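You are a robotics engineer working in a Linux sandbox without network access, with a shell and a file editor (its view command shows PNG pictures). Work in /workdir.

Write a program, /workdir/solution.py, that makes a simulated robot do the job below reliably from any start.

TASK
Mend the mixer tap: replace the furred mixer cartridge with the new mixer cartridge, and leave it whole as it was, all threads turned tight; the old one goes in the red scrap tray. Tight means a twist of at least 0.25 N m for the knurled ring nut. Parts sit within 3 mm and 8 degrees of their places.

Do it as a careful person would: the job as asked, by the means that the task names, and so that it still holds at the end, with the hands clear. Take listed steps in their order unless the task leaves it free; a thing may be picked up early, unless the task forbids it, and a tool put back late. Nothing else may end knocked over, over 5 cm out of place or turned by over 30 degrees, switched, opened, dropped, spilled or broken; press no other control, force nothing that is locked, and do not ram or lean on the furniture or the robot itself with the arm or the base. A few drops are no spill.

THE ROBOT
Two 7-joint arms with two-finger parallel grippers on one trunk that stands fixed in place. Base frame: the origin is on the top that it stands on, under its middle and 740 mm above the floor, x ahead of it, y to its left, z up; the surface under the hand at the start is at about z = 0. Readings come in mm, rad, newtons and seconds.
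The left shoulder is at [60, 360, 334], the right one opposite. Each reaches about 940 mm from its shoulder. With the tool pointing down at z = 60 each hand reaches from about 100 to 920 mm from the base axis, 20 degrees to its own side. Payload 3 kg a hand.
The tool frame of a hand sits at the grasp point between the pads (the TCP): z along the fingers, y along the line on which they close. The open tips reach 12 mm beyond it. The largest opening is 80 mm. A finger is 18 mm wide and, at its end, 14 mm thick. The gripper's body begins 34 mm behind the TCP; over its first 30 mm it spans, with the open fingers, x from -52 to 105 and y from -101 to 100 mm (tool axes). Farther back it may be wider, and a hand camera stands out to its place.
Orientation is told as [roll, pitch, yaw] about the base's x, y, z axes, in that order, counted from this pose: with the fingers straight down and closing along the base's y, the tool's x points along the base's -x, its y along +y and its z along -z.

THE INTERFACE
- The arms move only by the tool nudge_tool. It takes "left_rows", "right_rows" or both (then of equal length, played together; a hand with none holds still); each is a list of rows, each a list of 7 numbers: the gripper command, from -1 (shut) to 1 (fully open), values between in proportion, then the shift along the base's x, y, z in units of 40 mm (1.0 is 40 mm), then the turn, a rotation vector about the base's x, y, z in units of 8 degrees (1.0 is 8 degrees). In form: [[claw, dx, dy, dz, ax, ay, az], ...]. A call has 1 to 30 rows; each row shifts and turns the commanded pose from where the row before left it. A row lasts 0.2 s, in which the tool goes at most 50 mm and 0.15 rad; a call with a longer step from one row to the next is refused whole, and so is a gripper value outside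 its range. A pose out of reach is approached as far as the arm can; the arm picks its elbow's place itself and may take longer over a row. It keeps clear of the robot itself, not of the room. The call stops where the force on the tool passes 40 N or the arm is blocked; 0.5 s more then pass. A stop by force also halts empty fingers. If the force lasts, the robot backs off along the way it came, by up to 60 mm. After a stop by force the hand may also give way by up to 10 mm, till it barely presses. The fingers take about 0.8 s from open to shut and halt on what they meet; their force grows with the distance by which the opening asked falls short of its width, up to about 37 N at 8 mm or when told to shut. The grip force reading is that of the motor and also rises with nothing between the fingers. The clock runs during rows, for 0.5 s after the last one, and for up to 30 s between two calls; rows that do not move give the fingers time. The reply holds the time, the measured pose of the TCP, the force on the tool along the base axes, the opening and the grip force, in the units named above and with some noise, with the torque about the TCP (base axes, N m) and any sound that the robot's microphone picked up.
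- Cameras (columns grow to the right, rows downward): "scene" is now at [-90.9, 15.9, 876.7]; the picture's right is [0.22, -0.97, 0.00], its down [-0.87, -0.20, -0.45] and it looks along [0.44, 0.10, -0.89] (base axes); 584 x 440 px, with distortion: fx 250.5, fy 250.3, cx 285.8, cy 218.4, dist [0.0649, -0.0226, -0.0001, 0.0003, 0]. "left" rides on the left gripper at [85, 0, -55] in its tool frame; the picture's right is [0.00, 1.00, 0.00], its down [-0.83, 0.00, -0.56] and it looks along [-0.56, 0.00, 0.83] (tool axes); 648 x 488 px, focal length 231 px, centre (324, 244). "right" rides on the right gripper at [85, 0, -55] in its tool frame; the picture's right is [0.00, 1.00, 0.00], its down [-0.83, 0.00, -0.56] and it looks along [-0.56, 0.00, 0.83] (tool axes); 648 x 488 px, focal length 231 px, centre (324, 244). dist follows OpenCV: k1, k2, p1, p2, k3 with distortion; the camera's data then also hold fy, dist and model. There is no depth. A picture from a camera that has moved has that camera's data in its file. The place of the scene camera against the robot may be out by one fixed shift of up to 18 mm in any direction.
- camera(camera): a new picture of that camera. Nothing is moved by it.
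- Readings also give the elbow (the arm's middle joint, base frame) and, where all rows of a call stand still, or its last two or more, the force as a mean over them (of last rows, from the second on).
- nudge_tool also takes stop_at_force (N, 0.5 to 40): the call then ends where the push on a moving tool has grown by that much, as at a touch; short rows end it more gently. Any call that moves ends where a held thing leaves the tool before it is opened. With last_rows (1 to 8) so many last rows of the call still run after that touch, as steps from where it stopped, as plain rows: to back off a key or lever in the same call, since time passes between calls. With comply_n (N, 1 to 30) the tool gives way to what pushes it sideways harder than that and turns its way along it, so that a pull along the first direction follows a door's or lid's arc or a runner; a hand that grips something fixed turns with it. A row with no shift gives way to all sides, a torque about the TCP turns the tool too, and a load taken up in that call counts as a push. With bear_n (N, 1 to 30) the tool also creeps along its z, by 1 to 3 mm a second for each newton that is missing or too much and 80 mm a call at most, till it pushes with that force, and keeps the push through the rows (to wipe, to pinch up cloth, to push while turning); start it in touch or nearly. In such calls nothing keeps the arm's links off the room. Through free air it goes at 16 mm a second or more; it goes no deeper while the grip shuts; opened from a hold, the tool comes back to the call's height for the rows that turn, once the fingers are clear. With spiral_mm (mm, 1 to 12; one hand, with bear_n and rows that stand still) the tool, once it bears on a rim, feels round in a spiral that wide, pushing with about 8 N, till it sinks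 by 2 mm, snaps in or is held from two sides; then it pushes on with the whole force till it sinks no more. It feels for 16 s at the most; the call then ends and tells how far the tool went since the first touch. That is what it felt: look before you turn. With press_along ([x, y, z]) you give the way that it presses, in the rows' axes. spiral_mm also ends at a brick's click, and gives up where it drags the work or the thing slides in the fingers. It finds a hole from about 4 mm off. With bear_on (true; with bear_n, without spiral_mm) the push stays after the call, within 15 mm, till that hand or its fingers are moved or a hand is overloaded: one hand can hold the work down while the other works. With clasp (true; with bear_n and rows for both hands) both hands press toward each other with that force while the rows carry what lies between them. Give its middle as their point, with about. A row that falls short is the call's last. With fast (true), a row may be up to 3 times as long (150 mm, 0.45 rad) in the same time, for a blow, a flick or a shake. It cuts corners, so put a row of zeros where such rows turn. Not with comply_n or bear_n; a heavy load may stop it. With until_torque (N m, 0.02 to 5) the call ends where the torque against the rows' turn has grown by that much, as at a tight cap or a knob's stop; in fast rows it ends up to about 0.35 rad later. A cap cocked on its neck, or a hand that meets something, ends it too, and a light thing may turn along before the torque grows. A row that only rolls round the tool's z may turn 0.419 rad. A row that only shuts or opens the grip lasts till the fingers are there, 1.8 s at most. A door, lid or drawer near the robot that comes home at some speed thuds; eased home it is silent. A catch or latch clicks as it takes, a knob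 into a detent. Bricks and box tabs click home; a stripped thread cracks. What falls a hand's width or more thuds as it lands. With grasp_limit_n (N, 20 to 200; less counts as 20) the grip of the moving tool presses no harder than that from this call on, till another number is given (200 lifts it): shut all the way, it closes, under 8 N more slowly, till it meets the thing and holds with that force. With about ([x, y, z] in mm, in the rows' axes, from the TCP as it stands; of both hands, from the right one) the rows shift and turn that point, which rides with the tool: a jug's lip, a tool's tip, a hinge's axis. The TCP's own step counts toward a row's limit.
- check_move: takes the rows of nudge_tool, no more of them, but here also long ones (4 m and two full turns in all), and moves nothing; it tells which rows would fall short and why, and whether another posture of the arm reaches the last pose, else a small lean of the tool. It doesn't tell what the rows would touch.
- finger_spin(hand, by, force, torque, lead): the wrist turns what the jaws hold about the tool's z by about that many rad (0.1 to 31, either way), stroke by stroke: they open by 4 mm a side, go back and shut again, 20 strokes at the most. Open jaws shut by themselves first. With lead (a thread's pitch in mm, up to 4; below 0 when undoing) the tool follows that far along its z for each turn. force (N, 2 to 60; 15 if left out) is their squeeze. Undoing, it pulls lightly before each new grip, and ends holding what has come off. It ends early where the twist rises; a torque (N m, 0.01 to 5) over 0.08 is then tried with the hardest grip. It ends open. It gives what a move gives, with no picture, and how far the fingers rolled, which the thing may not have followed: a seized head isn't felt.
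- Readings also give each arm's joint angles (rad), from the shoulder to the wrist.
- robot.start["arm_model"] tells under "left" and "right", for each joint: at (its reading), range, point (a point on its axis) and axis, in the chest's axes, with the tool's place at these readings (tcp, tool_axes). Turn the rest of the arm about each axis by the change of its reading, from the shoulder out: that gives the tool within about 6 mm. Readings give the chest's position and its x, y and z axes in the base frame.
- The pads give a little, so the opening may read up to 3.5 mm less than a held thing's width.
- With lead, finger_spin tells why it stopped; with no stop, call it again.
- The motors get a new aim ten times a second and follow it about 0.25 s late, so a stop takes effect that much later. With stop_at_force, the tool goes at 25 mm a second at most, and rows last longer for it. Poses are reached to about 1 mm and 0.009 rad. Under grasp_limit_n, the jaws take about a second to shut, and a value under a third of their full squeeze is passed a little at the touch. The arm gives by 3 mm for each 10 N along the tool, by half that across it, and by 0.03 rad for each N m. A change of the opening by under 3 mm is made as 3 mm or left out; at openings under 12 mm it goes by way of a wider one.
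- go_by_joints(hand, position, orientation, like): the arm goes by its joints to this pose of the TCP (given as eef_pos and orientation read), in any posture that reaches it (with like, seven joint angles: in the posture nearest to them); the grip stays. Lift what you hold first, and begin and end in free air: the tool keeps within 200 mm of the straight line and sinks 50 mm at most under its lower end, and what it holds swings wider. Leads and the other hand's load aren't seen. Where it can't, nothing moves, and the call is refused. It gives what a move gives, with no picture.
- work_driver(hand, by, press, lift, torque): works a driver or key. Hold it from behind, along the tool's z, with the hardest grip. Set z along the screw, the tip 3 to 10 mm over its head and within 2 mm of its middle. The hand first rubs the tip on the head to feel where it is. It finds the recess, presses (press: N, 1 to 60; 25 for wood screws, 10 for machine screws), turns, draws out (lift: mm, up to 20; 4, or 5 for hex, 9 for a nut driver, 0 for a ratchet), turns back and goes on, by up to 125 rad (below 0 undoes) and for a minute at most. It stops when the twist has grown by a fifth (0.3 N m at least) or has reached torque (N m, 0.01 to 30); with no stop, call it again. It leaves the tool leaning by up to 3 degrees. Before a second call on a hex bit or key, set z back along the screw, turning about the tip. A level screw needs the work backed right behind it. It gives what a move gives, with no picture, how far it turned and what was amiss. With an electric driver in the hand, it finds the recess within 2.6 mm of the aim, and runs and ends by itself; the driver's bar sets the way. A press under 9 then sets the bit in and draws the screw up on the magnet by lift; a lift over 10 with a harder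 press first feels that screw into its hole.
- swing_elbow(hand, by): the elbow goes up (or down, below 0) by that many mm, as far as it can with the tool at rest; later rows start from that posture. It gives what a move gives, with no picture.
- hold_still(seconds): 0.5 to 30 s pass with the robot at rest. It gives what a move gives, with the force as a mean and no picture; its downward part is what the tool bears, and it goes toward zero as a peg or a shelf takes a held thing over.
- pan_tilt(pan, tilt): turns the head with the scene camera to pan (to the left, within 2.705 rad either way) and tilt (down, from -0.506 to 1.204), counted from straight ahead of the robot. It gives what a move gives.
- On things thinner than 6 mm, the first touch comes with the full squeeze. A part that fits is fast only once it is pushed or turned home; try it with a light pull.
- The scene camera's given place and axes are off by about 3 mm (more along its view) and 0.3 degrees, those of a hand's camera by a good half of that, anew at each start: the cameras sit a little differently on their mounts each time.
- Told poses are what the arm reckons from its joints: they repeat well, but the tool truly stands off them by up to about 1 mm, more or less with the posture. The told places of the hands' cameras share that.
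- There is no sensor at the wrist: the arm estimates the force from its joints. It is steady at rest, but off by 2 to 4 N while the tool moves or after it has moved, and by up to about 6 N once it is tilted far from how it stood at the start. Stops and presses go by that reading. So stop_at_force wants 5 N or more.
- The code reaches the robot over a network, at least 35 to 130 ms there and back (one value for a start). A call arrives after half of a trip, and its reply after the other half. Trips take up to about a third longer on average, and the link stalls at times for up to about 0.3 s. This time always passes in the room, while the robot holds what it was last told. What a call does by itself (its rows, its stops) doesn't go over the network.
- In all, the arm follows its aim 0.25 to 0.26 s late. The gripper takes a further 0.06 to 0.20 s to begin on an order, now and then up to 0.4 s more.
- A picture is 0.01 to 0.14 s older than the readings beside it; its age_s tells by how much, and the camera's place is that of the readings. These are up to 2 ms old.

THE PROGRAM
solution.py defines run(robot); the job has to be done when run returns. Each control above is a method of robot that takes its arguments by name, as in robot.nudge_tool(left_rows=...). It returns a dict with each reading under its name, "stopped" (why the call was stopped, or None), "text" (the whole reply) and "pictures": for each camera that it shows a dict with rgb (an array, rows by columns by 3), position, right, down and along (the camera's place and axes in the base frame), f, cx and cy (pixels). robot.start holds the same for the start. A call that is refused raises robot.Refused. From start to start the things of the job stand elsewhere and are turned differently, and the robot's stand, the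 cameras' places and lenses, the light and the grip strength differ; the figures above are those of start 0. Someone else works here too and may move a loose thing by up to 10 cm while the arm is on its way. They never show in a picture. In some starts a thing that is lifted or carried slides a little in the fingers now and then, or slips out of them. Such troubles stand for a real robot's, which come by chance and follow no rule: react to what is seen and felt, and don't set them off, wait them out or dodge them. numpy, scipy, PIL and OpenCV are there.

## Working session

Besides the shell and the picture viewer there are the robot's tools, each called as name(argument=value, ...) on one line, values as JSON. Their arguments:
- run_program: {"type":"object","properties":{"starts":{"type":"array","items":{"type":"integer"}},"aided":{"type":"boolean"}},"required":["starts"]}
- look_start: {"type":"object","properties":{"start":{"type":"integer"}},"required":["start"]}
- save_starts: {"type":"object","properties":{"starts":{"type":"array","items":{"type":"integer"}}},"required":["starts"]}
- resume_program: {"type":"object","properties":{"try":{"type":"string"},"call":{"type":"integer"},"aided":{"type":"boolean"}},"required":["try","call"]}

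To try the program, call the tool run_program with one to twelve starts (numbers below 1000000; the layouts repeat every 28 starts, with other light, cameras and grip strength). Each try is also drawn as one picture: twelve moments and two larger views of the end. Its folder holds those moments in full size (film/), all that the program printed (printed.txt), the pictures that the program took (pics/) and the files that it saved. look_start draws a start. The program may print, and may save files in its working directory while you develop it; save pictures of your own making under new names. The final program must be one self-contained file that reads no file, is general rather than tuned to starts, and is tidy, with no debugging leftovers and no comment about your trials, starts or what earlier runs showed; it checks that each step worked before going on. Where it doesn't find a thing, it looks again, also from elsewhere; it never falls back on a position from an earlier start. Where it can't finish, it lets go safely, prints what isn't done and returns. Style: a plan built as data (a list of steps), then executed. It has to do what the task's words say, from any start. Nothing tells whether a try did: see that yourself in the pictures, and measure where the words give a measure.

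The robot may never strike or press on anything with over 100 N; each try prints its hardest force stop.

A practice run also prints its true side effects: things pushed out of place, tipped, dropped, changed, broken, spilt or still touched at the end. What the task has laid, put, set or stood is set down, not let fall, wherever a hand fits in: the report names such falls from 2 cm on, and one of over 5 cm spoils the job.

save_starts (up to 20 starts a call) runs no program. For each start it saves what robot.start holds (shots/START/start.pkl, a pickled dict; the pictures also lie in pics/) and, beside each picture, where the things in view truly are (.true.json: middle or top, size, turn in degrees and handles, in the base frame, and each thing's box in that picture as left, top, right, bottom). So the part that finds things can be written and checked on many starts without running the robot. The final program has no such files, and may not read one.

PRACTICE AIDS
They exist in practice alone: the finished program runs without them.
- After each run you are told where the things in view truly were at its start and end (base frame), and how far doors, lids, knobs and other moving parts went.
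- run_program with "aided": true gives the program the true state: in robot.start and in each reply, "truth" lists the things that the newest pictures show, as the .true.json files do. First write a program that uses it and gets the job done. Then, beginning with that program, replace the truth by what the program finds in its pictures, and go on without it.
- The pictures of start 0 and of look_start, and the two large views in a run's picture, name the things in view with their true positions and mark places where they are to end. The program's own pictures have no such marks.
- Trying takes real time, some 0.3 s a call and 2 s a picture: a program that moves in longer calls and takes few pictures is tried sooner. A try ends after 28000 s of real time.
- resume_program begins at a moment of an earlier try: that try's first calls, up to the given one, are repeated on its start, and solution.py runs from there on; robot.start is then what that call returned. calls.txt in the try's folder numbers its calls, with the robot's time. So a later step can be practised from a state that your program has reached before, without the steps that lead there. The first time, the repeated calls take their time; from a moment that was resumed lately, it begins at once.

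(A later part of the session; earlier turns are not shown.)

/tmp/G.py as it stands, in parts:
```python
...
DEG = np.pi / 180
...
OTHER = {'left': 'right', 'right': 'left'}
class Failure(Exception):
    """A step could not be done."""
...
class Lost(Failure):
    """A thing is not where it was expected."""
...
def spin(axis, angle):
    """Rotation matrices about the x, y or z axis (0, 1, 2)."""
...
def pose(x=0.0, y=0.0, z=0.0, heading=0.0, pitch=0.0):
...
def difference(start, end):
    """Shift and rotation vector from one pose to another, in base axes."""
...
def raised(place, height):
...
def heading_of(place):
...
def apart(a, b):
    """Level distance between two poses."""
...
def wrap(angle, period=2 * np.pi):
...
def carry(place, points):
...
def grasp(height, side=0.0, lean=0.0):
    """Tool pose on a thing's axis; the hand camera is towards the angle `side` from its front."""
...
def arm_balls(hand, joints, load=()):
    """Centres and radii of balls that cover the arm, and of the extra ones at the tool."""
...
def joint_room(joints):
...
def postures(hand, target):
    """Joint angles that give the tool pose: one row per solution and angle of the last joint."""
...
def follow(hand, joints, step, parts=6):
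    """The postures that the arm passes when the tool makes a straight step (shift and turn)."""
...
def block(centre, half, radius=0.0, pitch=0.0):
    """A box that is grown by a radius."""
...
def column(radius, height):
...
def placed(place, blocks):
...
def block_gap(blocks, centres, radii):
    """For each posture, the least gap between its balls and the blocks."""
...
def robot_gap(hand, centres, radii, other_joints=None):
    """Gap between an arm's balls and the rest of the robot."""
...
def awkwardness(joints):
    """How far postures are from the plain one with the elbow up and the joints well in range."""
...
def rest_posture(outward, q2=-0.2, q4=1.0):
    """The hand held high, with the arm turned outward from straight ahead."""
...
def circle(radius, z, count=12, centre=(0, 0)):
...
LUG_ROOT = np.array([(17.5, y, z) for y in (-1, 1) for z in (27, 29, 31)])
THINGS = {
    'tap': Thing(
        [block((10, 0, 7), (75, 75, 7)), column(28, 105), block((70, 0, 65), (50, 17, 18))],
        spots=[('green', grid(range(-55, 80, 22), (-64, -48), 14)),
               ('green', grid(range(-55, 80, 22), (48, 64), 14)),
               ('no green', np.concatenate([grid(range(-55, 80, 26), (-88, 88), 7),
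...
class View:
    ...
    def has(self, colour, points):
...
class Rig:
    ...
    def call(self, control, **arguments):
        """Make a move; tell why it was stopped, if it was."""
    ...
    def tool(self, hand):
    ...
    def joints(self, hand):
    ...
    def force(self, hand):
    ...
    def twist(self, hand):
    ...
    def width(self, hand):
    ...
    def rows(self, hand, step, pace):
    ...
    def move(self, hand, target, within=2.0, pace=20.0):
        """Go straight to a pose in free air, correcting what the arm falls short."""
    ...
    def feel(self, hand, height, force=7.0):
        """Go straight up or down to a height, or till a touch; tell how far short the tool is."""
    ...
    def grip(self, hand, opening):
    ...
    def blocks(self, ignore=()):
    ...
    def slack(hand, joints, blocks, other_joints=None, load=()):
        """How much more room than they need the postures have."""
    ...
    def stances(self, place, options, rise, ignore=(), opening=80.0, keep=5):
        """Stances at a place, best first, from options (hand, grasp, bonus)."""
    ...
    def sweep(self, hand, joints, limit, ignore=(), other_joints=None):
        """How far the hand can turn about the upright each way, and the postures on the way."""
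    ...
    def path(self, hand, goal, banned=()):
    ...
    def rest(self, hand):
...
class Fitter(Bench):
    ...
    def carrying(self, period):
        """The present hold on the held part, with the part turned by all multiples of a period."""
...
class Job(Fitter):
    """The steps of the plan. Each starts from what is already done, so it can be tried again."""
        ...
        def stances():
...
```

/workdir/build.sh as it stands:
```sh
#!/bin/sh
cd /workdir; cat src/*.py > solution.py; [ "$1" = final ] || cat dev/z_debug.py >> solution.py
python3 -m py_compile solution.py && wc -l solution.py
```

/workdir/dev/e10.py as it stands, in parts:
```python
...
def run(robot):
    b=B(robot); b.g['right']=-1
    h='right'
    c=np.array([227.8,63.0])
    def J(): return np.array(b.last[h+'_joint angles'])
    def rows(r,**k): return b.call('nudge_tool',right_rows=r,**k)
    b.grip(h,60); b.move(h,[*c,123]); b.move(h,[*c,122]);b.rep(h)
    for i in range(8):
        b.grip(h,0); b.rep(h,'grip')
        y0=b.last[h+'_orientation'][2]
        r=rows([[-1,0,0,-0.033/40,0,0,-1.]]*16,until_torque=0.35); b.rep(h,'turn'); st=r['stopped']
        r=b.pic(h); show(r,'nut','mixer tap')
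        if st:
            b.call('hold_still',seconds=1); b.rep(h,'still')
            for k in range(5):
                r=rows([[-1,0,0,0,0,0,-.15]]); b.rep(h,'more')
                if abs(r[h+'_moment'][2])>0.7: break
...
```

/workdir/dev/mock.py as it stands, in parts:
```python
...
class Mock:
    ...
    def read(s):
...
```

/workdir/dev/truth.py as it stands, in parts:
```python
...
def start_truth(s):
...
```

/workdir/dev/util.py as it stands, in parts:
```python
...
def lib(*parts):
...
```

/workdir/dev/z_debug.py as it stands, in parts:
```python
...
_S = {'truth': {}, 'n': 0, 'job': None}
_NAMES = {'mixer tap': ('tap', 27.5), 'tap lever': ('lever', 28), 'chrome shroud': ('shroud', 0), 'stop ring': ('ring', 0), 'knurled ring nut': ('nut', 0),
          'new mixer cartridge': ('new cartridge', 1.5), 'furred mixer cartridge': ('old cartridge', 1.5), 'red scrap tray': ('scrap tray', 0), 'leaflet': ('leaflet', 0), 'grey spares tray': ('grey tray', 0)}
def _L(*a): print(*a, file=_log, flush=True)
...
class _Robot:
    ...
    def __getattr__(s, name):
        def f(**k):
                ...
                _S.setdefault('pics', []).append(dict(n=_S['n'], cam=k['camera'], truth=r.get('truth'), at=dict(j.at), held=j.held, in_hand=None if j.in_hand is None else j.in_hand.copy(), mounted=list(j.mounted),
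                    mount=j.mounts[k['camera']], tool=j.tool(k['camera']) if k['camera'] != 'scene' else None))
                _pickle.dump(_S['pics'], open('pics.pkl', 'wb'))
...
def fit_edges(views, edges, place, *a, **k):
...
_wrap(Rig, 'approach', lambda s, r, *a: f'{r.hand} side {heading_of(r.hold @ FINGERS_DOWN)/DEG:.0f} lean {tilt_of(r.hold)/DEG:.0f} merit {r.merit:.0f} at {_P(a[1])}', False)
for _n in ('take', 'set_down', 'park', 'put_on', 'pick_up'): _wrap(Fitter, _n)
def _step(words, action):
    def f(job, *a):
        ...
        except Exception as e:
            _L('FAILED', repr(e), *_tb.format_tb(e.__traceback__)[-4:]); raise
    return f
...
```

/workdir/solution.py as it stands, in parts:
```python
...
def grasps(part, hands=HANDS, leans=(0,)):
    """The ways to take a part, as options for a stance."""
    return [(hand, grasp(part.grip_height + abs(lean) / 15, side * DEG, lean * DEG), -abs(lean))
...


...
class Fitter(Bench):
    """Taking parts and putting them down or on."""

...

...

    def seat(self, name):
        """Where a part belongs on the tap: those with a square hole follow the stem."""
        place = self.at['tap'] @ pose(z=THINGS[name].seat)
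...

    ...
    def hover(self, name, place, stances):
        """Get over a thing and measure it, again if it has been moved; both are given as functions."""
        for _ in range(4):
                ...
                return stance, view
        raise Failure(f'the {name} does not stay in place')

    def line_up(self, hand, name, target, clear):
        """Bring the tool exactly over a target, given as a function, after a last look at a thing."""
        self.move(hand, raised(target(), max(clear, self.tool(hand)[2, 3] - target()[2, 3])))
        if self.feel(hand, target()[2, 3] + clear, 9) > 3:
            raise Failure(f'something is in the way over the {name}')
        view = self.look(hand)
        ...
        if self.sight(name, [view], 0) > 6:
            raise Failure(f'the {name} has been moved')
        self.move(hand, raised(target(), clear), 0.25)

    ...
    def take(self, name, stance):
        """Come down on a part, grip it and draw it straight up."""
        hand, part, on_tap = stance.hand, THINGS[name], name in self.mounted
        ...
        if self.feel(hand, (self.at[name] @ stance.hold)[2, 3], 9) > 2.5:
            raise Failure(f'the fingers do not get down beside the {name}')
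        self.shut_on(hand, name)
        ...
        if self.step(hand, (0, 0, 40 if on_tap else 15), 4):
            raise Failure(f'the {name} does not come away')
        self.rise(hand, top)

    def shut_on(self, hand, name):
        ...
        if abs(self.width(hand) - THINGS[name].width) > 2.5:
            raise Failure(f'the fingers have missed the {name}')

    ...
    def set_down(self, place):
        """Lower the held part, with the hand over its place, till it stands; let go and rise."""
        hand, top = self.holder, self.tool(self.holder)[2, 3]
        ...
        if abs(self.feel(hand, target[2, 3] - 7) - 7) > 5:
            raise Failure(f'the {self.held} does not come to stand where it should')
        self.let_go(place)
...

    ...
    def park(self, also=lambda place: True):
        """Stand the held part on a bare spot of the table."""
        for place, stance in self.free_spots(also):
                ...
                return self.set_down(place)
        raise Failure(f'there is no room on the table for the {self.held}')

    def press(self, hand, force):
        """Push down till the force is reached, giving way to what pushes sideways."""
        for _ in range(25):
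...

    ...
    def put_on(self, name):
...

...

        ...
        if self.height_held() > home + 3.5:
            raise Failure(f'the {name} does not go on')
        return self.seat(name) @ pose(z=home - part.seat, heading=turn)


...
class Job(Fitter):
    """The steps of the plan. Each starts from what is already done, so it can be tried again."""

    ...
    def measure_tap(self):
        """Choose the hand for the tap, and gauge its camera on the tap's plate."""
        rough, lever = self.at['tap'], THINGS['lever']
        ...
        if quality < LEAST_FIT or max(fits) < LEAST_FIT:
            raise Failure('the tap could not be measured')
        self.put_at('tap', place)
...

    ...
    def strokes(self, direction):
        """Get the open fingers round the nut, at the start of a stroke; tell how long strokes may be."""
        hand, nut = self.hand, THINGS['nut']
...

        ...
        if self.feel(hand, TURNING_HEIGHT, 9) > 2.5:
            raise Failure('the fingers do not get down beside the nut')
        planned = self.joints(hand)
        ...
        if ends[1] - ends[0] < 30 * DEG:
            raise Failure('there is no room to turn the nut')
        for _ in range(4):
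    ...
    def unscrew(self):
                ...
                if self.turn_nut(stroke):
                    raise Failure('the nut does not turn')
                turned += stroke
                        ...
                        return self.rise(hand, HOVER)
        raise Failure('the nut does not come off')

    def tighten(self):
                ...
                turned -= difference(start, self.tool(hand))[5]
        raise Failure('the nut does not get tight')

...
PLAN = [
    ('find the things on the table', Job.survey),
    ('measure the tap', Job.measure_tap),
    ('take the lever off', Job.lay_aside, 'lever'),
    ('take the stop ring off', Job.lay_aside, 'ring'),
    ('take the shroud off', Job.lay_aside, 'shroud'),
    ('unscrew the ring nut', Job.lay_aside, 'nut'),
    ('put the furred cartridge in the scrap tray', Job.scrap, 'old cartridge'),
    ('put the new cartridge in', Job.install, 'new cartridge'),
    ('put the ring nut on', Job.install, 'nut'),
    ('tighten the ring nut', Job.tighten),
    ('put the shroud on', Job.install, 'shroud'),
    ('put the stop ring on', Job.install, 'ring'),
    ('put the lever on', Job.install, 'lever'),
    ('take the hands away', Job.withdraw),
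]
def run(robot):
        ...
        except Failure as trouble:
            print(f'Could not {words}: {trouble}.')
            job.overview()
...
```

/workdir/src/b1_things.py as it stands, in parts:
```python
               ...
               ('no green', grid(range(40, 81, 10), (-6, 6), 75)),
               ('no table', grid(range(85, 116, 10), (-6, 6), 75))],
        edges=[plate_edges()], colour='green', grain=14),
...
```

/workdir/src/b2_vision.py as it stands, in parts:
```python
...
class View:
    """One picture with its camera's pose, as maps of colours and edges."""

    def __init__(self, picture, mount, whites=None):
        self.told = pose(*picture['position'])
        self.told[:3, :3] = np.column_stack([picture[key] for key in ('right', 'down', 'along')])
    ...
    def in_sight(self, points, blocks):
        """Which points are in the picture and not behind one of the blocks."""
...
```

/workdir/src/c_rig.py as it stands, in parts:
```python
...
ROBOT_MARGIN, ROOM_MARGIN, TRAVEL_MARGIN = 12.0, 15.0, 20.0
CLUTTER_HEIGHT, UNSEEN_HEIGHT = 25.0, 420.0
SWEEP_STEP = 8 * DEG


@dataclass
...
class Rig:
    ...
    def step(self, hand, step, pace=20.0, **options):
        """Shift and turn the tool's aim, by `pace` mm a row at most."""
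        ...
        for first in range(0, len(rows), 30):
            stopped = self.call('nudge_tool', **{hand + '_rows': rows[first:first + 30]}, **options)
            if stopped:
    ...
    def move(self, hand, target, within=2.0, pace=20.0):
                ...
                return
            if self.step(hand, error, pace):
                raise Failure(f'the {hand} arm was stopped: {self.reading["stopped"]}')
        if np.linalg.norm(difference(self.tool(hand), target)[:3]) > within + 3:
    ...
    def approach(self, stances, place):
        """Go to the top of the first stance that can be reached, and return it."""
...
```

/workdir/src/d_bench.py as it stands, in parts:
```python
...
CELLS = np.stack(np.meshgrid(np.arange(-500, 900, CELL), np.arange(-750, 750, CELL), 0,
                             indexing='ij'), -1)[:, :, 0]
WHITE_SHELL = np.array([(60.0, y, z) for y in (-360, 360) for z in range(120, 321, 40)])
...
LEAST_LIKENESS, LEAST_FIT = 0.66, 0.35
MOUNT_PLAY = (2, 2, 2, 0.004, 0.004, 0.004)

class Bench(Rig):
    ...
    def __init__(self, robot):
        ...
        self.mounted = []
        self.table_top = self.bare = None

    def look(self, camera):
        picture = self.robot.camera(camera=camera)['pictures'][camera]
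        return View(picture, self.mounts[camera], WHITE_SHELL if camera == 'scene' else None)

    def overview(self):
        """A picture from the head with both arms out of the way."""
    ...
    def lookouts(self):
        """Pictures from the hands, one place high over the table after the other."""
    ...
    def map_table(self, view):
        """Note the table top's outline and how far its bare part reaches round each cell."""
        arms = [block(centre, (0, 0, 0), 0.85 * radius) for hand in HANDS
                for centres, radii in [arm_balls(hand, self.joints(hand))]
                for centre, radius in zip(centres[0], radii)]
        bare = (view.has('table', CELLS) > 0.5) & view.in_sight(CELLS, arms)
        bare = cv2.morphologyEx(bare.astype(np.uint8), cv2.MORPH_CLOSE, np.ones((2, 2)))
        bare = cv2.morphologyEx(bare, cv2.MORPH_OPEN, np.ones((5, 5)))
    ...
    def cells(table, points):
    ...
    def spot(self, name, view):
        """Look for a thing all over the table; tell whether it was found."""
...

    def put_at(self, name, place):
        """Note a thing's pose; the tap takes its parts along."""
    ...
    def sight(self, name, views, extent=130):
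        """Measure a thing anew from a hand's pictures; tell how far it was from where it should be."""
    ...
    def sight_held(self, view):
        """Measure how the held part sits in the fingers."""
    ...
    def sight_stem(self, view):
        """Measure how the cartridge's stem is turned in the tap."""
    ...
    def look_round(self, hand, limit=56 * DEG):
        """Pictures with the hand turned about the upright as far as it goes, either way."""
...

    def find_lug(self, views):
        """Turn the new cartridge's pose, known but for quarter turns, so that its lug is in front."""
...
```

View /workdir/m0.png

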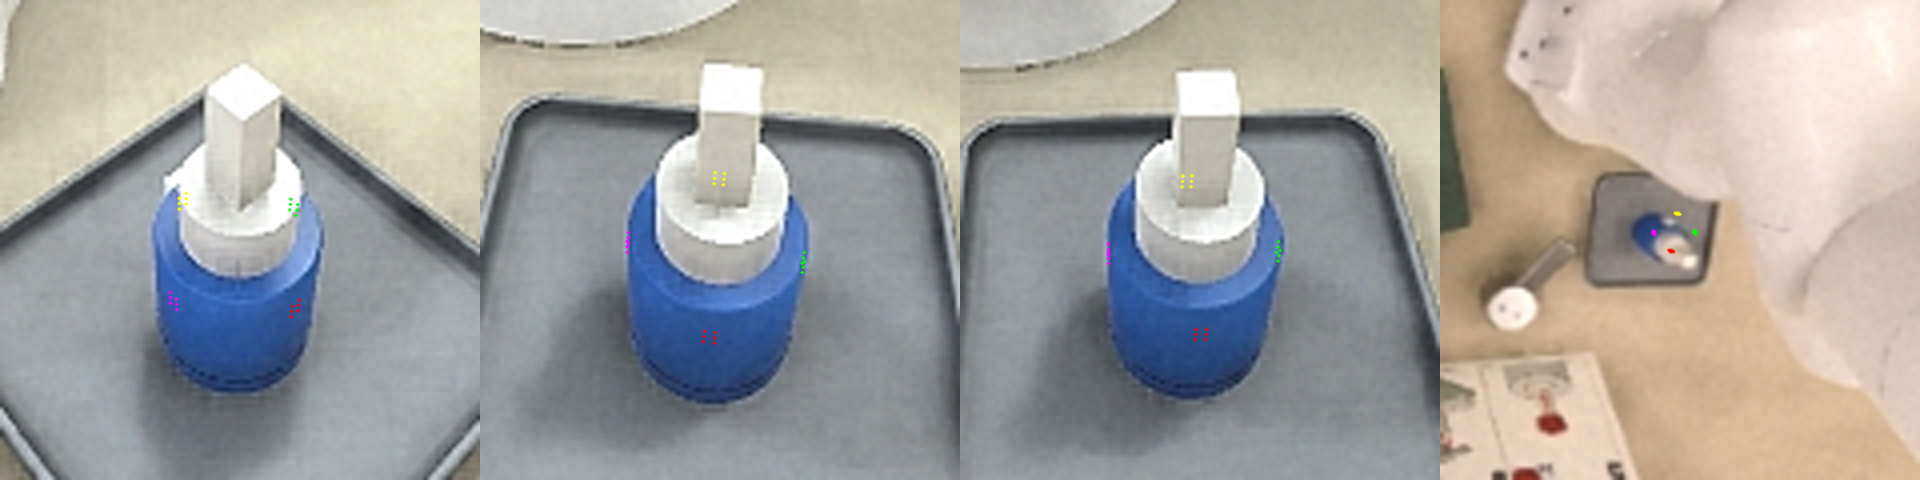

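```bash
cd /workdir && grep "go_by l" runs/022_start9/log.txt | tail -1 | cut -c1-250; grep -B3 "FAILED" runs/022_start9/log.txt | cut -c1-220; cat > dev/t20.py <<'E'
import sys; sys.path.insert(0,'dev')
from util import *; from mock import Mock
import pickle
np.set_printoptions(precision=2,suppress=True,linewidth=200)
G=lib(); P=pickle.load(open('runs/022_start9/pics.pkl','rb'))[-1]
m=Mock(G,9); m.q['left']=G.rest_posture(110*G.DEG); m.q['right']=np.array([0.72,-0.17,0.06,2.31,0.01,1.,-0.16]); m.w['right']=9.6
j=G.Job(m); j.reading=m.read(); j.at=P['at']; j.held=P['held']; j.holder='right'; j.in_hand=P['in_hand']
for n,p in j.at.items(): print(n,p[:3,3],G.heading_of(p)/G.DEG)
mid=G.pose(*j.at['scrap tray'][:2,3],4)
for hand,hold,b in j.carrying(30*G.DEG):
    q=G.postures(hand,mid@hold)
    if not len(q): print('none'); continue
    load=j.load(hand,40); bl=j.blocks(['scrap tray'])
    s=j.slack(hand,q,bl,load=load); k=np.argmax(np.minimum(s,20)-G.awkwardness(q))
    line=G.follow(hand,q[k],(0,0,110,0,0,0),4)
    c,r=G.arm_balls(hand,line,load)
    print(len(q),q[k],G.joint_room(line),G.robot_gap(hand,c,r),G.block_gap(bl,c,r))
print([(s.merit) for s in j.stances(mid,j.carrying(30*G.DEG),110,['scrap tray'],40)])
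E
python3 dev/t20.py
```

```text
#3 go_by l  -> t7.2 p[-51.4 664.2 779.7] o[ 0.    0.11 64.  ] F[-1.7 -0.3 -0.1] M-0.11 w80.1 q[-1.82 -0.2  -0.07  1.   -0.02  2.34 -0.79] 
#202 nudge r g0 d[0. 0. 0.] r[0. 0. 0.] n1  -> t372.3 p[228.5  63.7 141.9] o[-0.23 -0.11 71.1 ] F[ 0.3 -0.1  0.9] M-0.05 w9.6  
#203 nudge r g0 d[ 0.  0. 40.] r[0. 0. 0.] n11  -> t375.0 p[228.3  64.1 181.6] o[-0.23 -0.17 71.1 ] F[0.1 1.  0.3] M-0.17 w9.6  
#204 nudge r g0 d[ 0.   0.  33.3] r[0. 0. 0.] n2  -> t376.0 p[228.   63.7 214.6] o[-0.23 -0.11 71.1 ] F[ 0.3  0.3 -0.8] M-0.21 w9.6  
FAILED Failure('no arm can get there')   File "solution.py", line 1366, in scrap
tap [227.88  63.72   0.  ] 160.9942092885123
scrap tray [ 260. -154.    0.] -2.612687545796554
new cartridge [252.5 267.5   4. ] 0.0
leaflet [462.5 115.    0. ] 177.99422679874272
lever [ 440. -230.   -0.] -6.359525389890262e-15
ring [ 640. -190.    0.] -150.00000000000003
shroud [ 540. -330.    0.] 149.99999999999997
nut [ 660. -290.    0.] 59.99999999999999
111 [ 1.23  0.32 -0.56  2.54 -2.65 -0.36 -1.35] [ 0.21  0.11 -0.01 -0.14 -0.27] [109.05 117.39 127.06 135.31 130.16] [ 72.5   79.3   91.06 107.67 121.83]
108 [ 0.37  0.32  0.56  2.54  2.65 -0.37 -0.72] [ 0.21  0.11 -0.01 -0.14 -0.27] [ 86.31  92.69 103.58 109.62  92.64] [ 65.86  71.54  84.16 101.71 119.78]
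100 [ 0.38  0.32  0.55  2.54  2.65 -0.36 -1.25] [ 0.21  0.11 -0.01 -0.14 -0.27] [ 89.9   96.12 106.79 119.72 103.  ] [ 88.73  97.32 107.74 120.27 137.79]
118 [ 0.37  0.32  0.57  2.55  2.63 -0.36 -1.75] [ 0.21  0.13  0.   -0.13 -0.27] [106.55 112.59 122.59 131.59 114.05] [ 87.34  95.92 109.37 120.91 137.79]
79 [ 0.38  0.32  0.56  2.55  2.63 -0.36 -2.27] [ 0.22  0.12  0.   -0.14 -0.27] [ 77.97  85.2   96.95 112.3   96.19] [ 94.07 101.53 109.91 121.5  137.79]
79 [ 0.38  0.32  0.56  2.55  2.63 -0.36 -2.8 ] [ 0.22  0.12 -0.   -0.14 -0.28] [ 81.46  88.51 100.02 115.11 106.59] [ 94.07 101.53 110.21 121.91 137.79]
117 [ 0.37  0.32  0.56  2.55  2.63 -0.36 -3.32] [ 0.22  0.12 -0.   -0.14 -0.28] [108.39 116.67 126.48 121.83 106.14] [ 73.5   80.13  91.96 108.59 122.83]
94 [ 1.24  0.32 -0.57  2.55 -2.63 -0.36  1.25] [ 0.22  0.12 -0.   -0.14 -0.29] [ 85.36  91.66 102.51 106.11 100.14] [ 66.99  72.67  85.32 102.85 120.93]
97 [ 1.23  0.32 -0.56  2.55 -2.63 -0.36  0.73] [ 0.22  0.12 -0.   -0.14 -0.28] [ 88.9   95.05 105.68 100.53  90.73] [ 89.45  98.11 108.55 123.3  137.79]
116 [ 1.23  0.32 -0.56  2.55 -2.63 -0.36  0.2 ] [ 0.22  0.12  0.   -0.14 -0.28] [115.43 123.4  128.84 119.77 105.24] [ 67.35  73.75  86.69 104.17 116.34]
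102 [ 1.23  0.32 -0.57  2.55 -2.63 -0.36 -0.32] [ 0.21  0.13  0.   -0.13 -0.27] [133.81 139.12 139.71 134.28 133.56] [ 57.95  65.01  79.03  97.67 114.1 ]
107 [ 1.22  0.32 -0.55  2.55 -2.65 -0.36 -0.82] [ 0.21  0.11 -0.01 -0.14 -0.27] [126.38 131.32 140.68 136.62 136.05] [ 85.23  92.47 103.55 119.07 137.76]
[]
```

```bash
cd /workdir && python3 - <<'E'
import re
def sub(f,a,b):
    s=open(f).read(); assert s.count(a)==1,(f,a,s.count(a)); open(f,'w').write(s.replace(a,b))
c='src/c_rig.py'
sub(c,'CLUTTER_HEIGHT, UNSEEN_HEIGHT = 25.0, 420.0','CLUTTER_HEIGHT, UNSEEN_HEIGHT = 45.0, 420.0')
sub(c,'''            if self.step(hand, error, pace):
''','''            if self.step(hand, error * np.where(np.abs(error) < SMALL_STEP, 0.6, 1), pace):
''')
sub(c,'SWEEP_STEP = 8 * DEG\n','SWEEP_STEP = 8 * DEG\nSMALL_STEP = (1.5, 1.5, 1.5, DEG, DEG, DEG)  # below this the joints stick and then overshoot\n')
d='src/d_bench.py'
s=open(d).read()
i=s.index('    def find_lug')
s=s[:i]+'''    def lug_signs(self, views):
        """For the four sides of the new cartridge, how surely the lug is there; nan if unseen."""
        signs = []
        for quarter in range(4):
            place = self.at['new cartridge'] @ pose(heading=quarter * np.pi / 2)
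            eyes = [carry(np.linalg.inv(place), view.frame[:3, 3]) - LUG_ROOT[0] for view in views]
            seen = [view.has('no blue', carry(place, LUG_ROOT)).mean()
                    for view, eye in zip(views, eyes) if eye[0] > 0.2 * np.linalg.norm(eye)]
            signs.append(np.mean(seen) if seen else np.nan)
        return np.array(signs)

    def find_lug(self):
        """Look at the new cartridge from several sides, and turn its pose so the lug is in front."""
        name, views, signs = 'new cartridge', [], np.full(4, np.nan)
        for _ in range(5):
            unseen = np.flatnonzero(np.isnan(signs) | (np.abs(signs - 0.45) < 0.2)) * 90
            options = [(hand, grasp(LOOKING_HEIGHT, side * DEG, lean * DEG), 25 * shown - abs(lean))
                       for hand in HANDS for side in range(0, 360, 15) for lean in (0, -20, 20)
                       if (shown := np.sum(np.cos((unseen - side) * DEG) > 0.55))]
            stance = self.approach(self.stances(self.at[name], options, 10, (), 40), self.at[name])
            views.append(self.look(stance.hand))
            if self.sight(name, views[-1:]) > 10:
                del views[:-1]
            signs = self.lug_signs(views)
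            blank = signs < 0.25
            if blank.sum() == 3 and not signs[~blank] < 0.45 or np.sum(signs > 0.65) == 1:
                quarter = np.argmax(np.nan_to_num(signs, nan=0.5))
                self.at[name] = self.at[name] @ pose(heading=quarter * np.pi / 2)
                return
        raise Failure('the lug of the new cartridge is not to be seen')
'''
s=s.replace("MOUNT_PLAY =","LOOKING_HEIGHT = 150.0\nMOUNT_PLAY =")
open(d,'w').write(s)
E
grep -n "def sight(" -A22 src/d_bench.py | head -30; python3 - <<'E'
import sys; sys.path.insert(0,'/workdir/dev')
from truth import *
for s in range(28):
    t=start_truth(s)
    print(s,*[f"{n[:4]}({t[n][0]:.0f},{t[n][1]:.0f},{np.degrees(t[n][3])%360:.0f})" for n in ('tap','new cartridge','grey tray','scrap tray') if n in t])
E
```

```text
85:    def sight(self, name, views, extent=130):
86-        """Measure a thing anew from a hand's pictures; tell how far it was from where it should be."""
87-        thing, believed = THINGS[name], self.at[name]
88-        part = isinstance(thing, Part)
89-        starts = [believed]
90-        if extent:
91-            sweep = np.pi / 4 if name == 'tap' else thing.period / 2
92-            place, score = search(views, thing, believed, extent, sweep, edges=part)
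93-            starts.append(place)
94-        if thing.edges is None:
95-            quality = score - LEAST_LIKENESS + LEAST_FIT
96-        else:
97-            freedom = (5, 5, 1.5 * part, 0, 0, 0.15 * (thing.period > 0))
98-            fits = [fit_edges(views, thing.edges, start, freedom, (7, 4, 2, 1.5), thing.colour)
99-                    for start in starts]
100-            place, _, quality = fits[int(fits[-1][2] > fits[0][2] + 0.03) * -1]
101-        if quality < LEAST_FIT:
102-            raise Lost(name)
103-        self.put_at(name, place)
104-        return apart(place, believed) + 60 * abs(wrap(heading_of(place) - heading_of(believed)))
105-
106-    def sight_held(self, view):
107-        """Measure how the held part sits in the fingers."""
0 tap(160,160,195) new (211,414,181) grey(211,414,181) scra(223,-54,178)
1 tap(118,165,152) new (220,407,190) scra(226,-54,183)
2 tap(134,179,191) new (218,409,178) grey(219,409,178) scra(300,-32,163)
3 tap(110,193,189) new (252,359,173) grey(253,359,173) scra(219,-38,168)
4 tap(118,-73,312) new (-120,-173,318) scra(232,88,290)
5 tap(133,174,190) new (217,414,179) grey(218,414,179) scra(213,-27,179)
6 tap(146,190,180) new (220,414,186) grey(221,414,186) scra(232,-12,183)
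7 tap(147,181,182) new (257,405,191) grey(258,405,191) scra(202,-49,209)
8 tap(191,147,194) new (249,404,203) grey(249,403,203) scra(197,-37,181)
9 tap(228,63,161) new (260,291,191) grey(261,291,191) scra(268,-136,176)
10 tap(226,185,200) new (249,379,204) grey(249,379,204) scra(198,-59,142)
11 tap(176,-92,296) new (-112,-174,315) scra(233,126,327)
12 tap(168,130,182) new (268,320,195) grey(268,321,195) scra(279,-105,177)
13 tap(231,94,190) new (235,317,160) grey(236,318,160) scra(248,-119,170)
14 tap(186,145,163) new (251,414,167) grey(251,414,167) scra(280,-52,180)
15 tap(176,198,190) new (246,413,181) grey(246,413,181) scra(219,10,172)
16 tap(121,206,206) new (211,421,181) grey(212,421,181) scra(223,-31,188)
17 tap(391,-79,356) new (405,-246,14) grey(404,-246,14) scra(429,203,0)
18 tap(70,-127,322) new (-118,-176,303) scra(230,84,291)
19 tap(174,185,218) new (217,415,152) scra(235,-45,164)
20 tap(227,132,173) new (269,362,211) grey(270,362,211) scra(234,-51,186)
21 tap(229,173,155) new (258,396,172) grey(258,396,172) scra(237,-58,211)
22 tap(506,53,342) new (407,-174,351) grey(406,-174,351) scra(440,272,346)
23 tap(213,145,171) new (265,410,165) grey(266,409,165) scra(279,-65,194)
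24 tap(214,125,171) new (249,400,154) grey(249,401,154) scra(223,-44,177)
25 tap(183,190,213) new (259,414,178) grey(259,414,178) scra(278,-49,196)
26 tap(147,179,176) new (246,405,179) grey(246,405,179) scra(206,-28,207)
27 tap(234,100,162) new (214,312,172) grey(215,312,172) scra(231,-135,155)
```

```bash
cd /workdir && cat > src/e_job.py <<'E'


# ------------------------------------------------------------------------------- handling

HOVER = 215.0  # the tool's height over the tap
RISE = 110.0  # how far the tool goes straight up from the table
STACK = ('old cartridge', 'nut', 'shroud', 'ring', 'lever')
LEANS = (0, -15, 15, -30, 30)
TRAY_SPOTS = [pose(x, y, 4, heading) for heading in np.arange(8) * np.pi / 4
              for x, y in ((0, 0), (25, 25), (25, -25), (-25, 25), (-25, -25))]
PITCH, THREAD_LENGTH = 1.5, 4.8
TURNING_HEIGHT = 122.5  # the fingers have the nut and the palm is clear of the stem
TIGHT = 0.42  # N m


def grasps(name, hands=HANDS, leans=LEANS):
    """The ways to take a part, as options for a stance."""
    part = THINGS[name]
    return [(hand, grasp(part.grip_height + abs(lean) / 8, side * DEG, lean * DEG), -abs(lean))
            for hand in hands for side in part.sides for lean in leans]


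def open_width(name):
    return min(80.0, THINGS[name].width + 24)


def at_spots(spots, hand, hold):
    """Options for a stance that bring a part, held so, to one of several spots."""
    return [(hand, spot @ hold, -np.linalg.norm(spot[:2, 3]) / 2) for spot in spots]


class Fitter(Bench):
    """Taking parts and putting them down or on."""

    def __init__(self, robot):
        super().__init__(robot)
        self.hand = None  # the hand that works on the tap

    def seat(self, name):
        """Where a part belongs on the tap: those with a square hole follow the stem."""
        place = self.at['tap'] @ pose(z=THINGS[name].seat)
        if name in ('ring', 'lever'):
            place[:3, :3] = spin(2, heading_of(self.at[self.mounted[0]]))
        return place

    def tap_stances(self, place, options, opening=80.0, keep=5):
        options = [option for option in options if option[0] == (self.hand or option[0])]
        rise = HOVER - (place @ options[0][1])[2, 3] if options else 0
        return self.stances(place, options, rise, ('tap', *self.mounted), opening, keep)

    def part_stances(self, name, place, options, keep=5):
        """Stances for a part at a place on the table or on the tap."""
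        if place[2, 3] > 60:
            return self.tap_stances(place, options, open_width(name), keep)
        return self.stances(place, options, RISE, (name, 'scrap tray'), open_width(name), keep)

    def hover(self, name, place, stances):
        """Get over a thing and measure it, again if it has been moved; both are given as functions."""
        for _ in range(4):
            stance = self.approach(stances(), place())
            view = self.look(stance.hand)
            if self.held:
                self.sight_held(view)
            if self.sight(name, [view]) < 20:
                return stance, view
        raise Failure(f'the {name} does not stay in place')

    def line_up(self, hand, name, target, clear):
        """Bring the tool exactly over a target, given as a function, after a last look at a thing."""
        self.move(hand, raised(target(), max(clear, self.tool(hand)[2, 3] - target()[2, 3])))
        if self.feel(hand, target()[2, 3] + clear, 9) > 3:
            raise Failure(f'something is in the way over the {name}')
        view = self.look(hand)
        if self.held:
            self.sight_held(view)
        if self.sight(name, [view], 0) > 6:
            raise Failure(f'the {name} has been moved')
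        self.move(hand, raised(target(), clear), 0.4)

    def rise(self, hand, height):
        self.move(hand, raised(self.tool(hand), max(0, height - self.tool(hand)[2, 3])), 4)

    def shut_on(self, hand, name):
        self.grip(hand, 0)
        if abs(self.width(hand) - THINGS[name].width) > 2.5:
            raise Failure(f'the fingers have missed the {name}')

    def hold(self, hand, name):
        self.held, self.holder = name, hand
        self.in_hand = np.linalg.inv(self.tool(hand)) @ self.at.pop(name)
        self.in_hand[1, 3] = 0
        if name in self.mounted:
            self.mounted.remove(name)

    def let_go(self, place):
        name, self.held = self.held, None
        self.at[name] = place
        self.grip(self.holder, open_width(name))

    def pick_up(self, name, options):
        """Come down on a part, grip it and draw it straight up."""
        part, guide = THINGS[name], 'tap' if name in self.mounted else name
        stance, _ = self.hover(guide, lambda: self.at[name],
                               lambda: self.part_stances(name, self.at[name], options))
        hand = stance.hand
        self.opening[hand] = open_width(name)
        self.line_up(hand, guide, lambda: self.at[name] @ stance.hold, part.top - part.grip_height + 20)
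        if self.feel(hand, (self.at[name] @ stance.hold)[2, 3], 9) > 2.5:
            raise Failure(f'the fingers do not get down beside the {name}')
        self.shut_on(hand, name)
        self.hold(hand, name)
        top = self.tool(hand)[2, 3] + stance.rise
        if self.step(hand, (0, 0, 40 if guide == 'tap' else 15), 4):
            raise Failure(f'the {name} does not come away')
        self.rise(hand, top)

    def carried_to(self, spots):
        """Options for a stance that bring the held part to one of several spots."""
        return at_spots(spots, self.holder, np.linalg.inv(self.in_hand))

    def set_down(self, place):
        """Lower the held part, with the hand over its place, till it stands; let go and rise."""
        hand, top = self.holder, self.tool(self.holder)[2, 3]
        target = place @ np.linalg.inv(self.in_hand)
        self.move(hand, raised(target, 45))
        if abs(self.feel(hand, target[2, 3] - 7) - 7) > 5:
            raise Failure(f'the {self.held} does not come to stand where it should')
        self.let_go(place)
        self.rise(hand, top)

    def free_spots(self, also):
        """Places on the bare table for the held part, best first, each with its stance."""
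        name, points = self.held, CELLS[::2, ::2].reshape(-1, 3)
        scrap = placed(self.at['scrap tray'], [column(45, 85)])
        gap = block_gap(self.blocks() + scrap, points[:, None] + (0, 0, 15), np.zeros(1))
        room = np.minimum(self.cells(self.bare, points), gap)
        cost = np.linalg.norm(points - self.at['tap'][:3, 3], axis=1) / 10 - np.minimum(room, 75)
        balls, tried, found = np.array(THINGS[name].balls), room < 45, []
        for k in np.argsort(cost):
            if len(found) == 6:
                break
            if tried[k]:
                continue
            tried |= np.linalg.norm(points - points[k], axis=1) < 35
            place = pose(*points[k])
            spots = [spot for spot in (pose(heading=n * 30 * DEG) for n in range(12)) if (
                self.cells(self.bare, carry(place @ spot, balls[:, :3])) > balls[:, 3] + 15).all()]
            for stance in self.stances(place, self.carried_to(spots), RISE, (), open_width(name), 3):
                if also(place @ stance.hold @ self.in_hand):
                    found.append((cost[k] - stance.merit, place, stance))
                    break
        return [item[1:] for item in sorted(found, key=lambda item: item[0])]

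    def park(self, also=lambda place: True):
        """Stand the held part on a bare spot of the table."""
        for place, stance in self.free_spots(also):
            self.approach([stance], place)
            place = place @ stance.hold @ self.in_hand
            view = self.look(self.holder)
            self.sight_held(view)
            around = carry(place, np.concatenate([circle(r, 0, 24) for r in (10, 25, 40)]))
            seen = view.in_sight(around, placed(self.tool(self.holder), [
                block(ball[:3], (0, 0, 0), ball[3]) for ball in self.load(self.holder)]))
            if (view.has('no table', around[seen]) > 0.5).sum() < 12:
                return self.set_down(place)
        raise Failure(f'there is no room on the table for the {self.held}')

    def fetch(self, name, goal, spots=(np.eye(4),)):
        """Get a part into a hold in which it can go to its goal, by way of the table if need be."""
        if self.held and self.part_stances(name, goal, self.carried_to(spots), 1):
            return
        fitting = []

        def fits(place):
            return self.part_stances(name, place, fitting, 1)

        for leans in (LEANS[:1], LEANS[1:])[:1 + ('cartridge' in name)]:
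            fitting += [(hand, hold, bonus + stance.merit / 2) for hand, hold, bonus in
                        grasps(name, HANDS, leans)
                        for stance in self.part_stances(name, goal, at_spots(spots, hand, hold), 1)]
            if not self.held and any(stance.merit > 0 for stance in fits(self.at[name])):
                break
        if not fitting:
            raise Failure(f'no arm can bring the {name} where it belongs')
        if not self.held and not fits(self.at[name]):
            self.pick_up(name, grasps(name))
        if self.held:
            self.park(fits)
        self.pick_up(name, fitting)

    def press(self, hand, force):
        """Push down till the force is reached, giving way to what pushes sideways."""
        for _ in range(25):
            felt = self.force(hand)
            if felt[2] >= force:
                return
            self.step(hand, (*np.clip(0.1 * felt[:2], -0.8, 0.8), -np.clip((force - felt[2]) / 5, 0.6, 1.5)))

    def height_held(self):
        return (self.tool(self.holder) @ self.in_hand)[2, 3]

    def put_on(self, name, home):
        """Bring the held part over the tap, lower it on and push it down to a height."""
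        part, hand = THINGS[name], self.holder
        _, view = self.hover('tap', lambda: self.seat(name), lambda: self.part_stances(
            name, self.seat(name), self.carried_to([np.eye(4)])))
        if name in ('ring', 'lever'):
            self.sight_stem(view)
        self.line_up(hand, 'tap', lambda: self.seat(name) @ np.linalg.inv(self.in_hand),
                     part.mouth - part.seat + 5)
        bottom = self.tool(hand)[2, 3] - self.height_held() + home - 3
        self.feel(hand, bottom)
        if self.height_held() > part.mouth - 3:
            self.step(hand, np.zeros(3), bear_n=9, spiral_mm=3)
            self.feel(hand, bottom)
        if self.height_held() < part.mouth - 3:
            self.press(hand, part.push)
        if self.height_held() > home + 3.5:
            raise Failure(f'the {name} does not go on')

    def check_on_tap(self, name, home):
        """Look whether a part sits on the tap at the height that it should."""
        self.rise(self.hand, HOVER - 25)
        view = self.look(self.hand)
        self.sight('tap', [view], 0)
        seen, _, quality = fit_edges([view], THINGS[name].edges, self.at[name], (0.5, 0.5, 5, 0, 0, 0.1))
        self.rise(self.hand, HOVER)
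        if quality < LEAST_FIT or abs(seen[2, 3] - home) > 2.5:
            raise Failure(f'the {name} does not sit in its place')


# ----------------------------------------------------------------------------------- steps

class Job(Fitter):
    """The steps of the plan. Each starts from what is already done, so it can be tried again."""

    def survey(self):
        if not self.at:
            up = self.rows('left', (0, 0, 200), 25)
            self.call('nudge_tool', left_rows=up, right_rows=up)
        view = self.overview()
        self.map_table(view)
        missing = [name for name in ('tap', 'scrap tray', 'new cartridge', 'leaflet')
                   if not self.spot(name, view)]
        self.scene = view, {name: place for name, place in self.at.items()}
        for view in self.lookouts() if missing else ():
            missing = [name for name in missing if not self.spot(name, view)]
            if not missing:
                break
        for name in set(missing) - {'leaflet'}:
            raise Lost(name)
        self.mounted = list(STACK)
        self.at.update({name: self.at['tap'] @ pose(z=THINGS[name].seat) for name in STACK})

    def measure_tap(self):
        """Choose the hand for the tap, and gauge its camera on the tap's plate."""
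        lever = THINGS['lever']
        stance, _ = self.hover('tap', lambda: self.at['tap'], lambda: self.tap_stances(
            self.at['tap'], [(hand, grasp(TURNING_HEIGHT, side * DEG), 0)
                             for hand in HANDS for side in range(0, 360, 20)]))
        hand = stance.hand
        views = self.look_round(hand)
        # The plate is square; only the lever tells where the tap stands on it.
        places = [self.at['tap'] @ pose(10, heading=k * np.pi / 2) @ pose(-10) for k in range(4)]
        fits = [fit_edges(views, lever.edges, raised(place, lever.seat), (2, 2, 2, 0, 0.05, 0.1))[2]
                for place in places]
        self.put_at('tap', places[np.argmax(fits)])
        self.move(hand, raised(self.tool(hand), 70))
        views += self.look_round(hand)
        place, correction, quality = fit_edges(
            views, THINGS['tap'].edges, self.at['tap'], (5, 5, 0, 0, 0, 0.1), (7, 4, 2, 1.5), 'green',
            MOUNT_PLAY)
        if quality < LEAST_FIT or max(fits) < LEAST_FIT:
            raise Failure('the tap could not be measured')
        self.put_at('tap', place)
        self.hand, self.mounts[hand] = hand, self.mounts[hand] @ correction
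        self.gauge_head()

    def lay_aside(self, name):
        if name in self.mounted:
            self.unscrew() if name == 'nut' else self.pick_up(name, grasps(name, leans=(0,)))
        if self.held:
            self.park()

    def scrap(self, name):
        tray = 'scrap tray'
        self.fetch(name, self.at[tray], TRAY_SPOTS)
        stance, _ = self.hover(tray, lambda: self.at[tray], lambda: self.part_stances(
            name, self.at[tray], self.carried_to(TRAY_SPOTS)))
        self.set_down(self.at[tray] @ stance.hold @ self.in_hand)

    def install(self, name):
        home = THINGS[name].seat + THREAD_LENGTH * (name == 'nut')
        self.fetch(name, self.seat(name))
        self.put_on(name, home)
        self.let_go(raised(self.seat(name), home - THINGS[name].seat))
        self.mounted.append(name)
        self.check_on_tap(name, home)

    def strokes(self, direction):
        """Get the open fingers round the nut, at the start of a stroke; tell how long strokes may be."""
        hand, nut, ignore = self.hand, THINGS['nut'], ('tap', *self.mounted)
        options = [(hand, grasp(TURNING_HEIGHT, side * DEG), 0) for side in range(0, 360, 15)]

        def stances():
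            found = self.tap_stances(self.at['tap'], options)
            for stance in found:
                ends, passed = self.sweep(hand, stance.line[0], 64 * DEG, ignore)
                stance.merit += (ends[1] - ends[0]) / DEG
                stance.line = np.vstack([passed, stance.line])
            return sorted(found, key=lambda stance: -stance.merit)

        stance, _ = self.hover('tap', lambda: self.at['tap'], stances)
        self.opening[hand] = nut.width + 18
        self.line_up(hand, 'tap', lambda: self.at['tap'] @ stance.hold, 22)
        if self.feel(hand, TURNING_HEIGHT, 9) > 2.5:
            raise Failure('the fingers do not get down beside the nut')
        ends = self.sweep(hand, self.joints(hand), 64 * DEG, ignore, self.joints(OTHER[hand]))[0]
        if ends[1] - ends[0] < 30 * DEG:
            raise Failure('there is no room to turn the nut')
        for _ in range(4):
            self.move(hand, self.at['tap'] @ pose(heading=ends[direction < 0]) @ stance.hold, 0.5)
            self.shut_on(hand, 'nut')
            yield ends[1] - ends[0]
            self.grip(hand, nut.width + 18)
        self.move(hand, self.at['tap'] @ stance.hold)
        self.rise(hand, HOVER)

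    def turn_nut(self, angle, **options):
        return self.step(self.hand, (0, 0, PITCH * angle / (2 * np.pi), 0, 0, angle), **options)

    def unscrew(self):
        hand, turned = self.hand, 0.0
        while turned < 12 * np.pi:
            for stroke in self.strokes(1):
                if self.turn_nut(stroke):
                    raise Failure('the nut does not turn')
                turned += stroke
                height = min(self.at['nut'][2, 3] + PITCH * stroke / (2 * np.pi),
                             THINGS['nut'].seat + THREAD_LENGTH)
                self.at['nut'] = self.at['tap'] @ pose(z=height)
                if height > THINGS['nut'].seat + THREAD_LENGTH - 1:
                    in_hand = np.linalg.inv(self.tool(hand)) @ self.at['nut']
                    if self.feel(hand, self.tool(hand)[2, 3] + 10, 8) < 3:
                        self.at['nut'] = self.tool(hand) @ in_hand
                        self.hold(hand, 'nut')
                        self.step(hand, (0, 0, 35), 4)
                        return self.rise(hand, HOVER)
        raise Failure('the nut does not come off')

    def tighten(self):
        hand, turned = self.hand, 0.0
        while turned < 10 * np.pi:
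            for stroke in self.strokes(-1):
                self.call('hold_still', seconds=0.5)
                slack, start = self.twist(hand), self.tool(hand)
                if self.turn_nut(16 * DEG - stroke, until_torque=0.3):
                    for _ in range(13):
                        if self.twist(hand) - slack > TIGHT:
                            break
                        self.turn_nut(-1.2 * DEG)
                    loaded = self.twist(hand)
                    self.grip(hand, THINGS['nut'].width + 18)
                    if loaded - self.twist(hand) > TIGHT - 0.08:
                        self.at['nut'] = self.seat('nut')
                        self.put_at('new cartridge', self.seat('new cartridge') @ pose(heading=-4 * DEG))
                        return self.check_on_tap('nut', THINGS['nut'].seat)
                turned -= difference(start, self.tool(hand))[5]
        raise Failure('the nut does not get tight')

    def withdraw(self):
        for hand in HANDS:
            self.rest(hand)


PLAN = [
    ('find the things on the table', Job.survey),
    ('measure the tap', Job.measure_tap),
    ('take the lever off', Job.lay_aside, 'lever'),
    ('take the stop ring off', Job.lay_aside, 'ring'),
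    ('take the shroud off', Job.lay_aside, 'shroud'),
    ('unscrew the ring nut', Job.lay_aside, 'nut'),
    ('put the furred cartridge in the scrap tray', Job.scrap, 'old cartridge'),
    ('find the lug of the new cartridge', Job.find_lug),
    ('put the new cartridge in', Job.install, 'new cartridge'),
    ('put the ring nut on', Job.install, 'nut'),
    ('tighten the ring nut', Job.tighten),
    ('put the shroud on', Job.install, 'shroud'),
    ('put the stop ring on', Job.install, 'ring'),
    ('put the lever on', Job.install, 'lever'),
    ('take the hands away', Job.withdraw),
]


def run(robot):
    job = Job(robot)
    for number, (words, action, *arguments) in enumerate(PLAN):
        try:
            action(job, *arguments)
        except Failure as trouble:
            print(f'Could not {words}: {trouble}.')
            job.look(job.holder or 'right')
            return
E
python3 - <<'E'
def sub(f,a,b):
    s=open(f).read(); assert s.count(a)==1,(f,a,s.count(a)); open(f,'w').write(s.replace(a,b))
d='/workdir/src/d_bench.py'
sub(d,"self.table_top = self.bare = None","self.table_top = self.bare = self.scene = None")
sub(d,'''    def put_at(self''','''    def gauge_head(self):
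        """Correct what the head camera has told by how far it was out about the tap's plate."""
        view, told = self.scene
        shift = pose(*(self.at['tap'] @ pose(10) - told.get('tap', pose(1e3)) @ pose(10))[:2, 3])
        if apart(shift, pose()) < 30:
            self.mounts['scene'] = np.linalg.inv(view.told) @ shift @ view.frame
            view.frame = shift @ view.frame
            self.map_table(view)
            self.at.update({name: shift @ place for name, place in told.items() if name != 'tap'})

    def put_at(self''')
sub(d,'''            starts.append(place)
''','''            turn = heading_of(place) - heading_of(believed)
            starts.append(place @ pose(heading=wrap(turn, thing.period or 1) - turn))
            place = starts[-1]
''')
sub(d,'''        arms = [block(centre, (0, 0, 0), 0.85 * radius) for hand in HANDS
                for centres, radii in [arm_balls(hand, self.joints(hand))]
                for centre, radius in zip(centres[0], radii)]
        bare = (view.has('table', CELLS) > 0.5) & view.in_sight(CELLS, arms)
''','''        bare = (view.has('table', CELLS) > 0.5) & view.in_sight(CELLS, view.arms)
''')
sub(d,'''        return View(picture, self.mounts[camera], WHITE_SHELL if camera == 'scene' else None)
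''','''        arms = [block(centre, (0, 0, 0), 0.85 * radius) for hand in HANDS if hand != camera
                for centres, radii in [arm_balls(hand, self.joints(hand))]
                for centre, radius in zip(centres[0], radii)]
        return View(picture, self.mounts[camera], arms, WHITE_SHELL if camera == 'scene' else None)
''')
b='/workdir/src/b2_vision.py'
sub(b,"def __init__(self, picture, mount, whites=None):\n","def __init__(self, picture, mount, arms=(), whites=None):\n        self.arms = arms  # blocks that stand for the arms in the picture\n")
z='/workdir/dev/z_debug.py'
sub(z,"for _n in ('take', 'set_down', 'park', 'put_on', 'pick_up')","for _n in ('set_down', 'park', 'put_on', 'pick_up', 'check_on_tap')")
sub(z,"mount=j.mounts[k['camera']],","mount=j.mounts[k['camera']], q={h: j.joints(h) for h in HANDS},")
sub(z,"            _L('FAILED', repr(e), *_tb.format_tb(e.__traceback__)[-4:]); raise",
"""            _L('FAILED', repr(e), [f'{x.name}:{x.lineno}' for x in _tb.extract_tb(e.__traceback__) if x.name not in ('f', 'new')])
            _S['fails'] = _S.get('fails', 0) + 1
            _pickle.dump({k: ({a: b for a, b in v.items() if a not in ('pictures', 'arm_model')} if k == 'reading' else v) for k, v in job.__dict__.items() if k not in ('robot', 'scene')}, open(f'state{_S["fails"]}.pkl', 'wb')); raise""")
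E
./build.sh
```

```text
1616 solution.py
```

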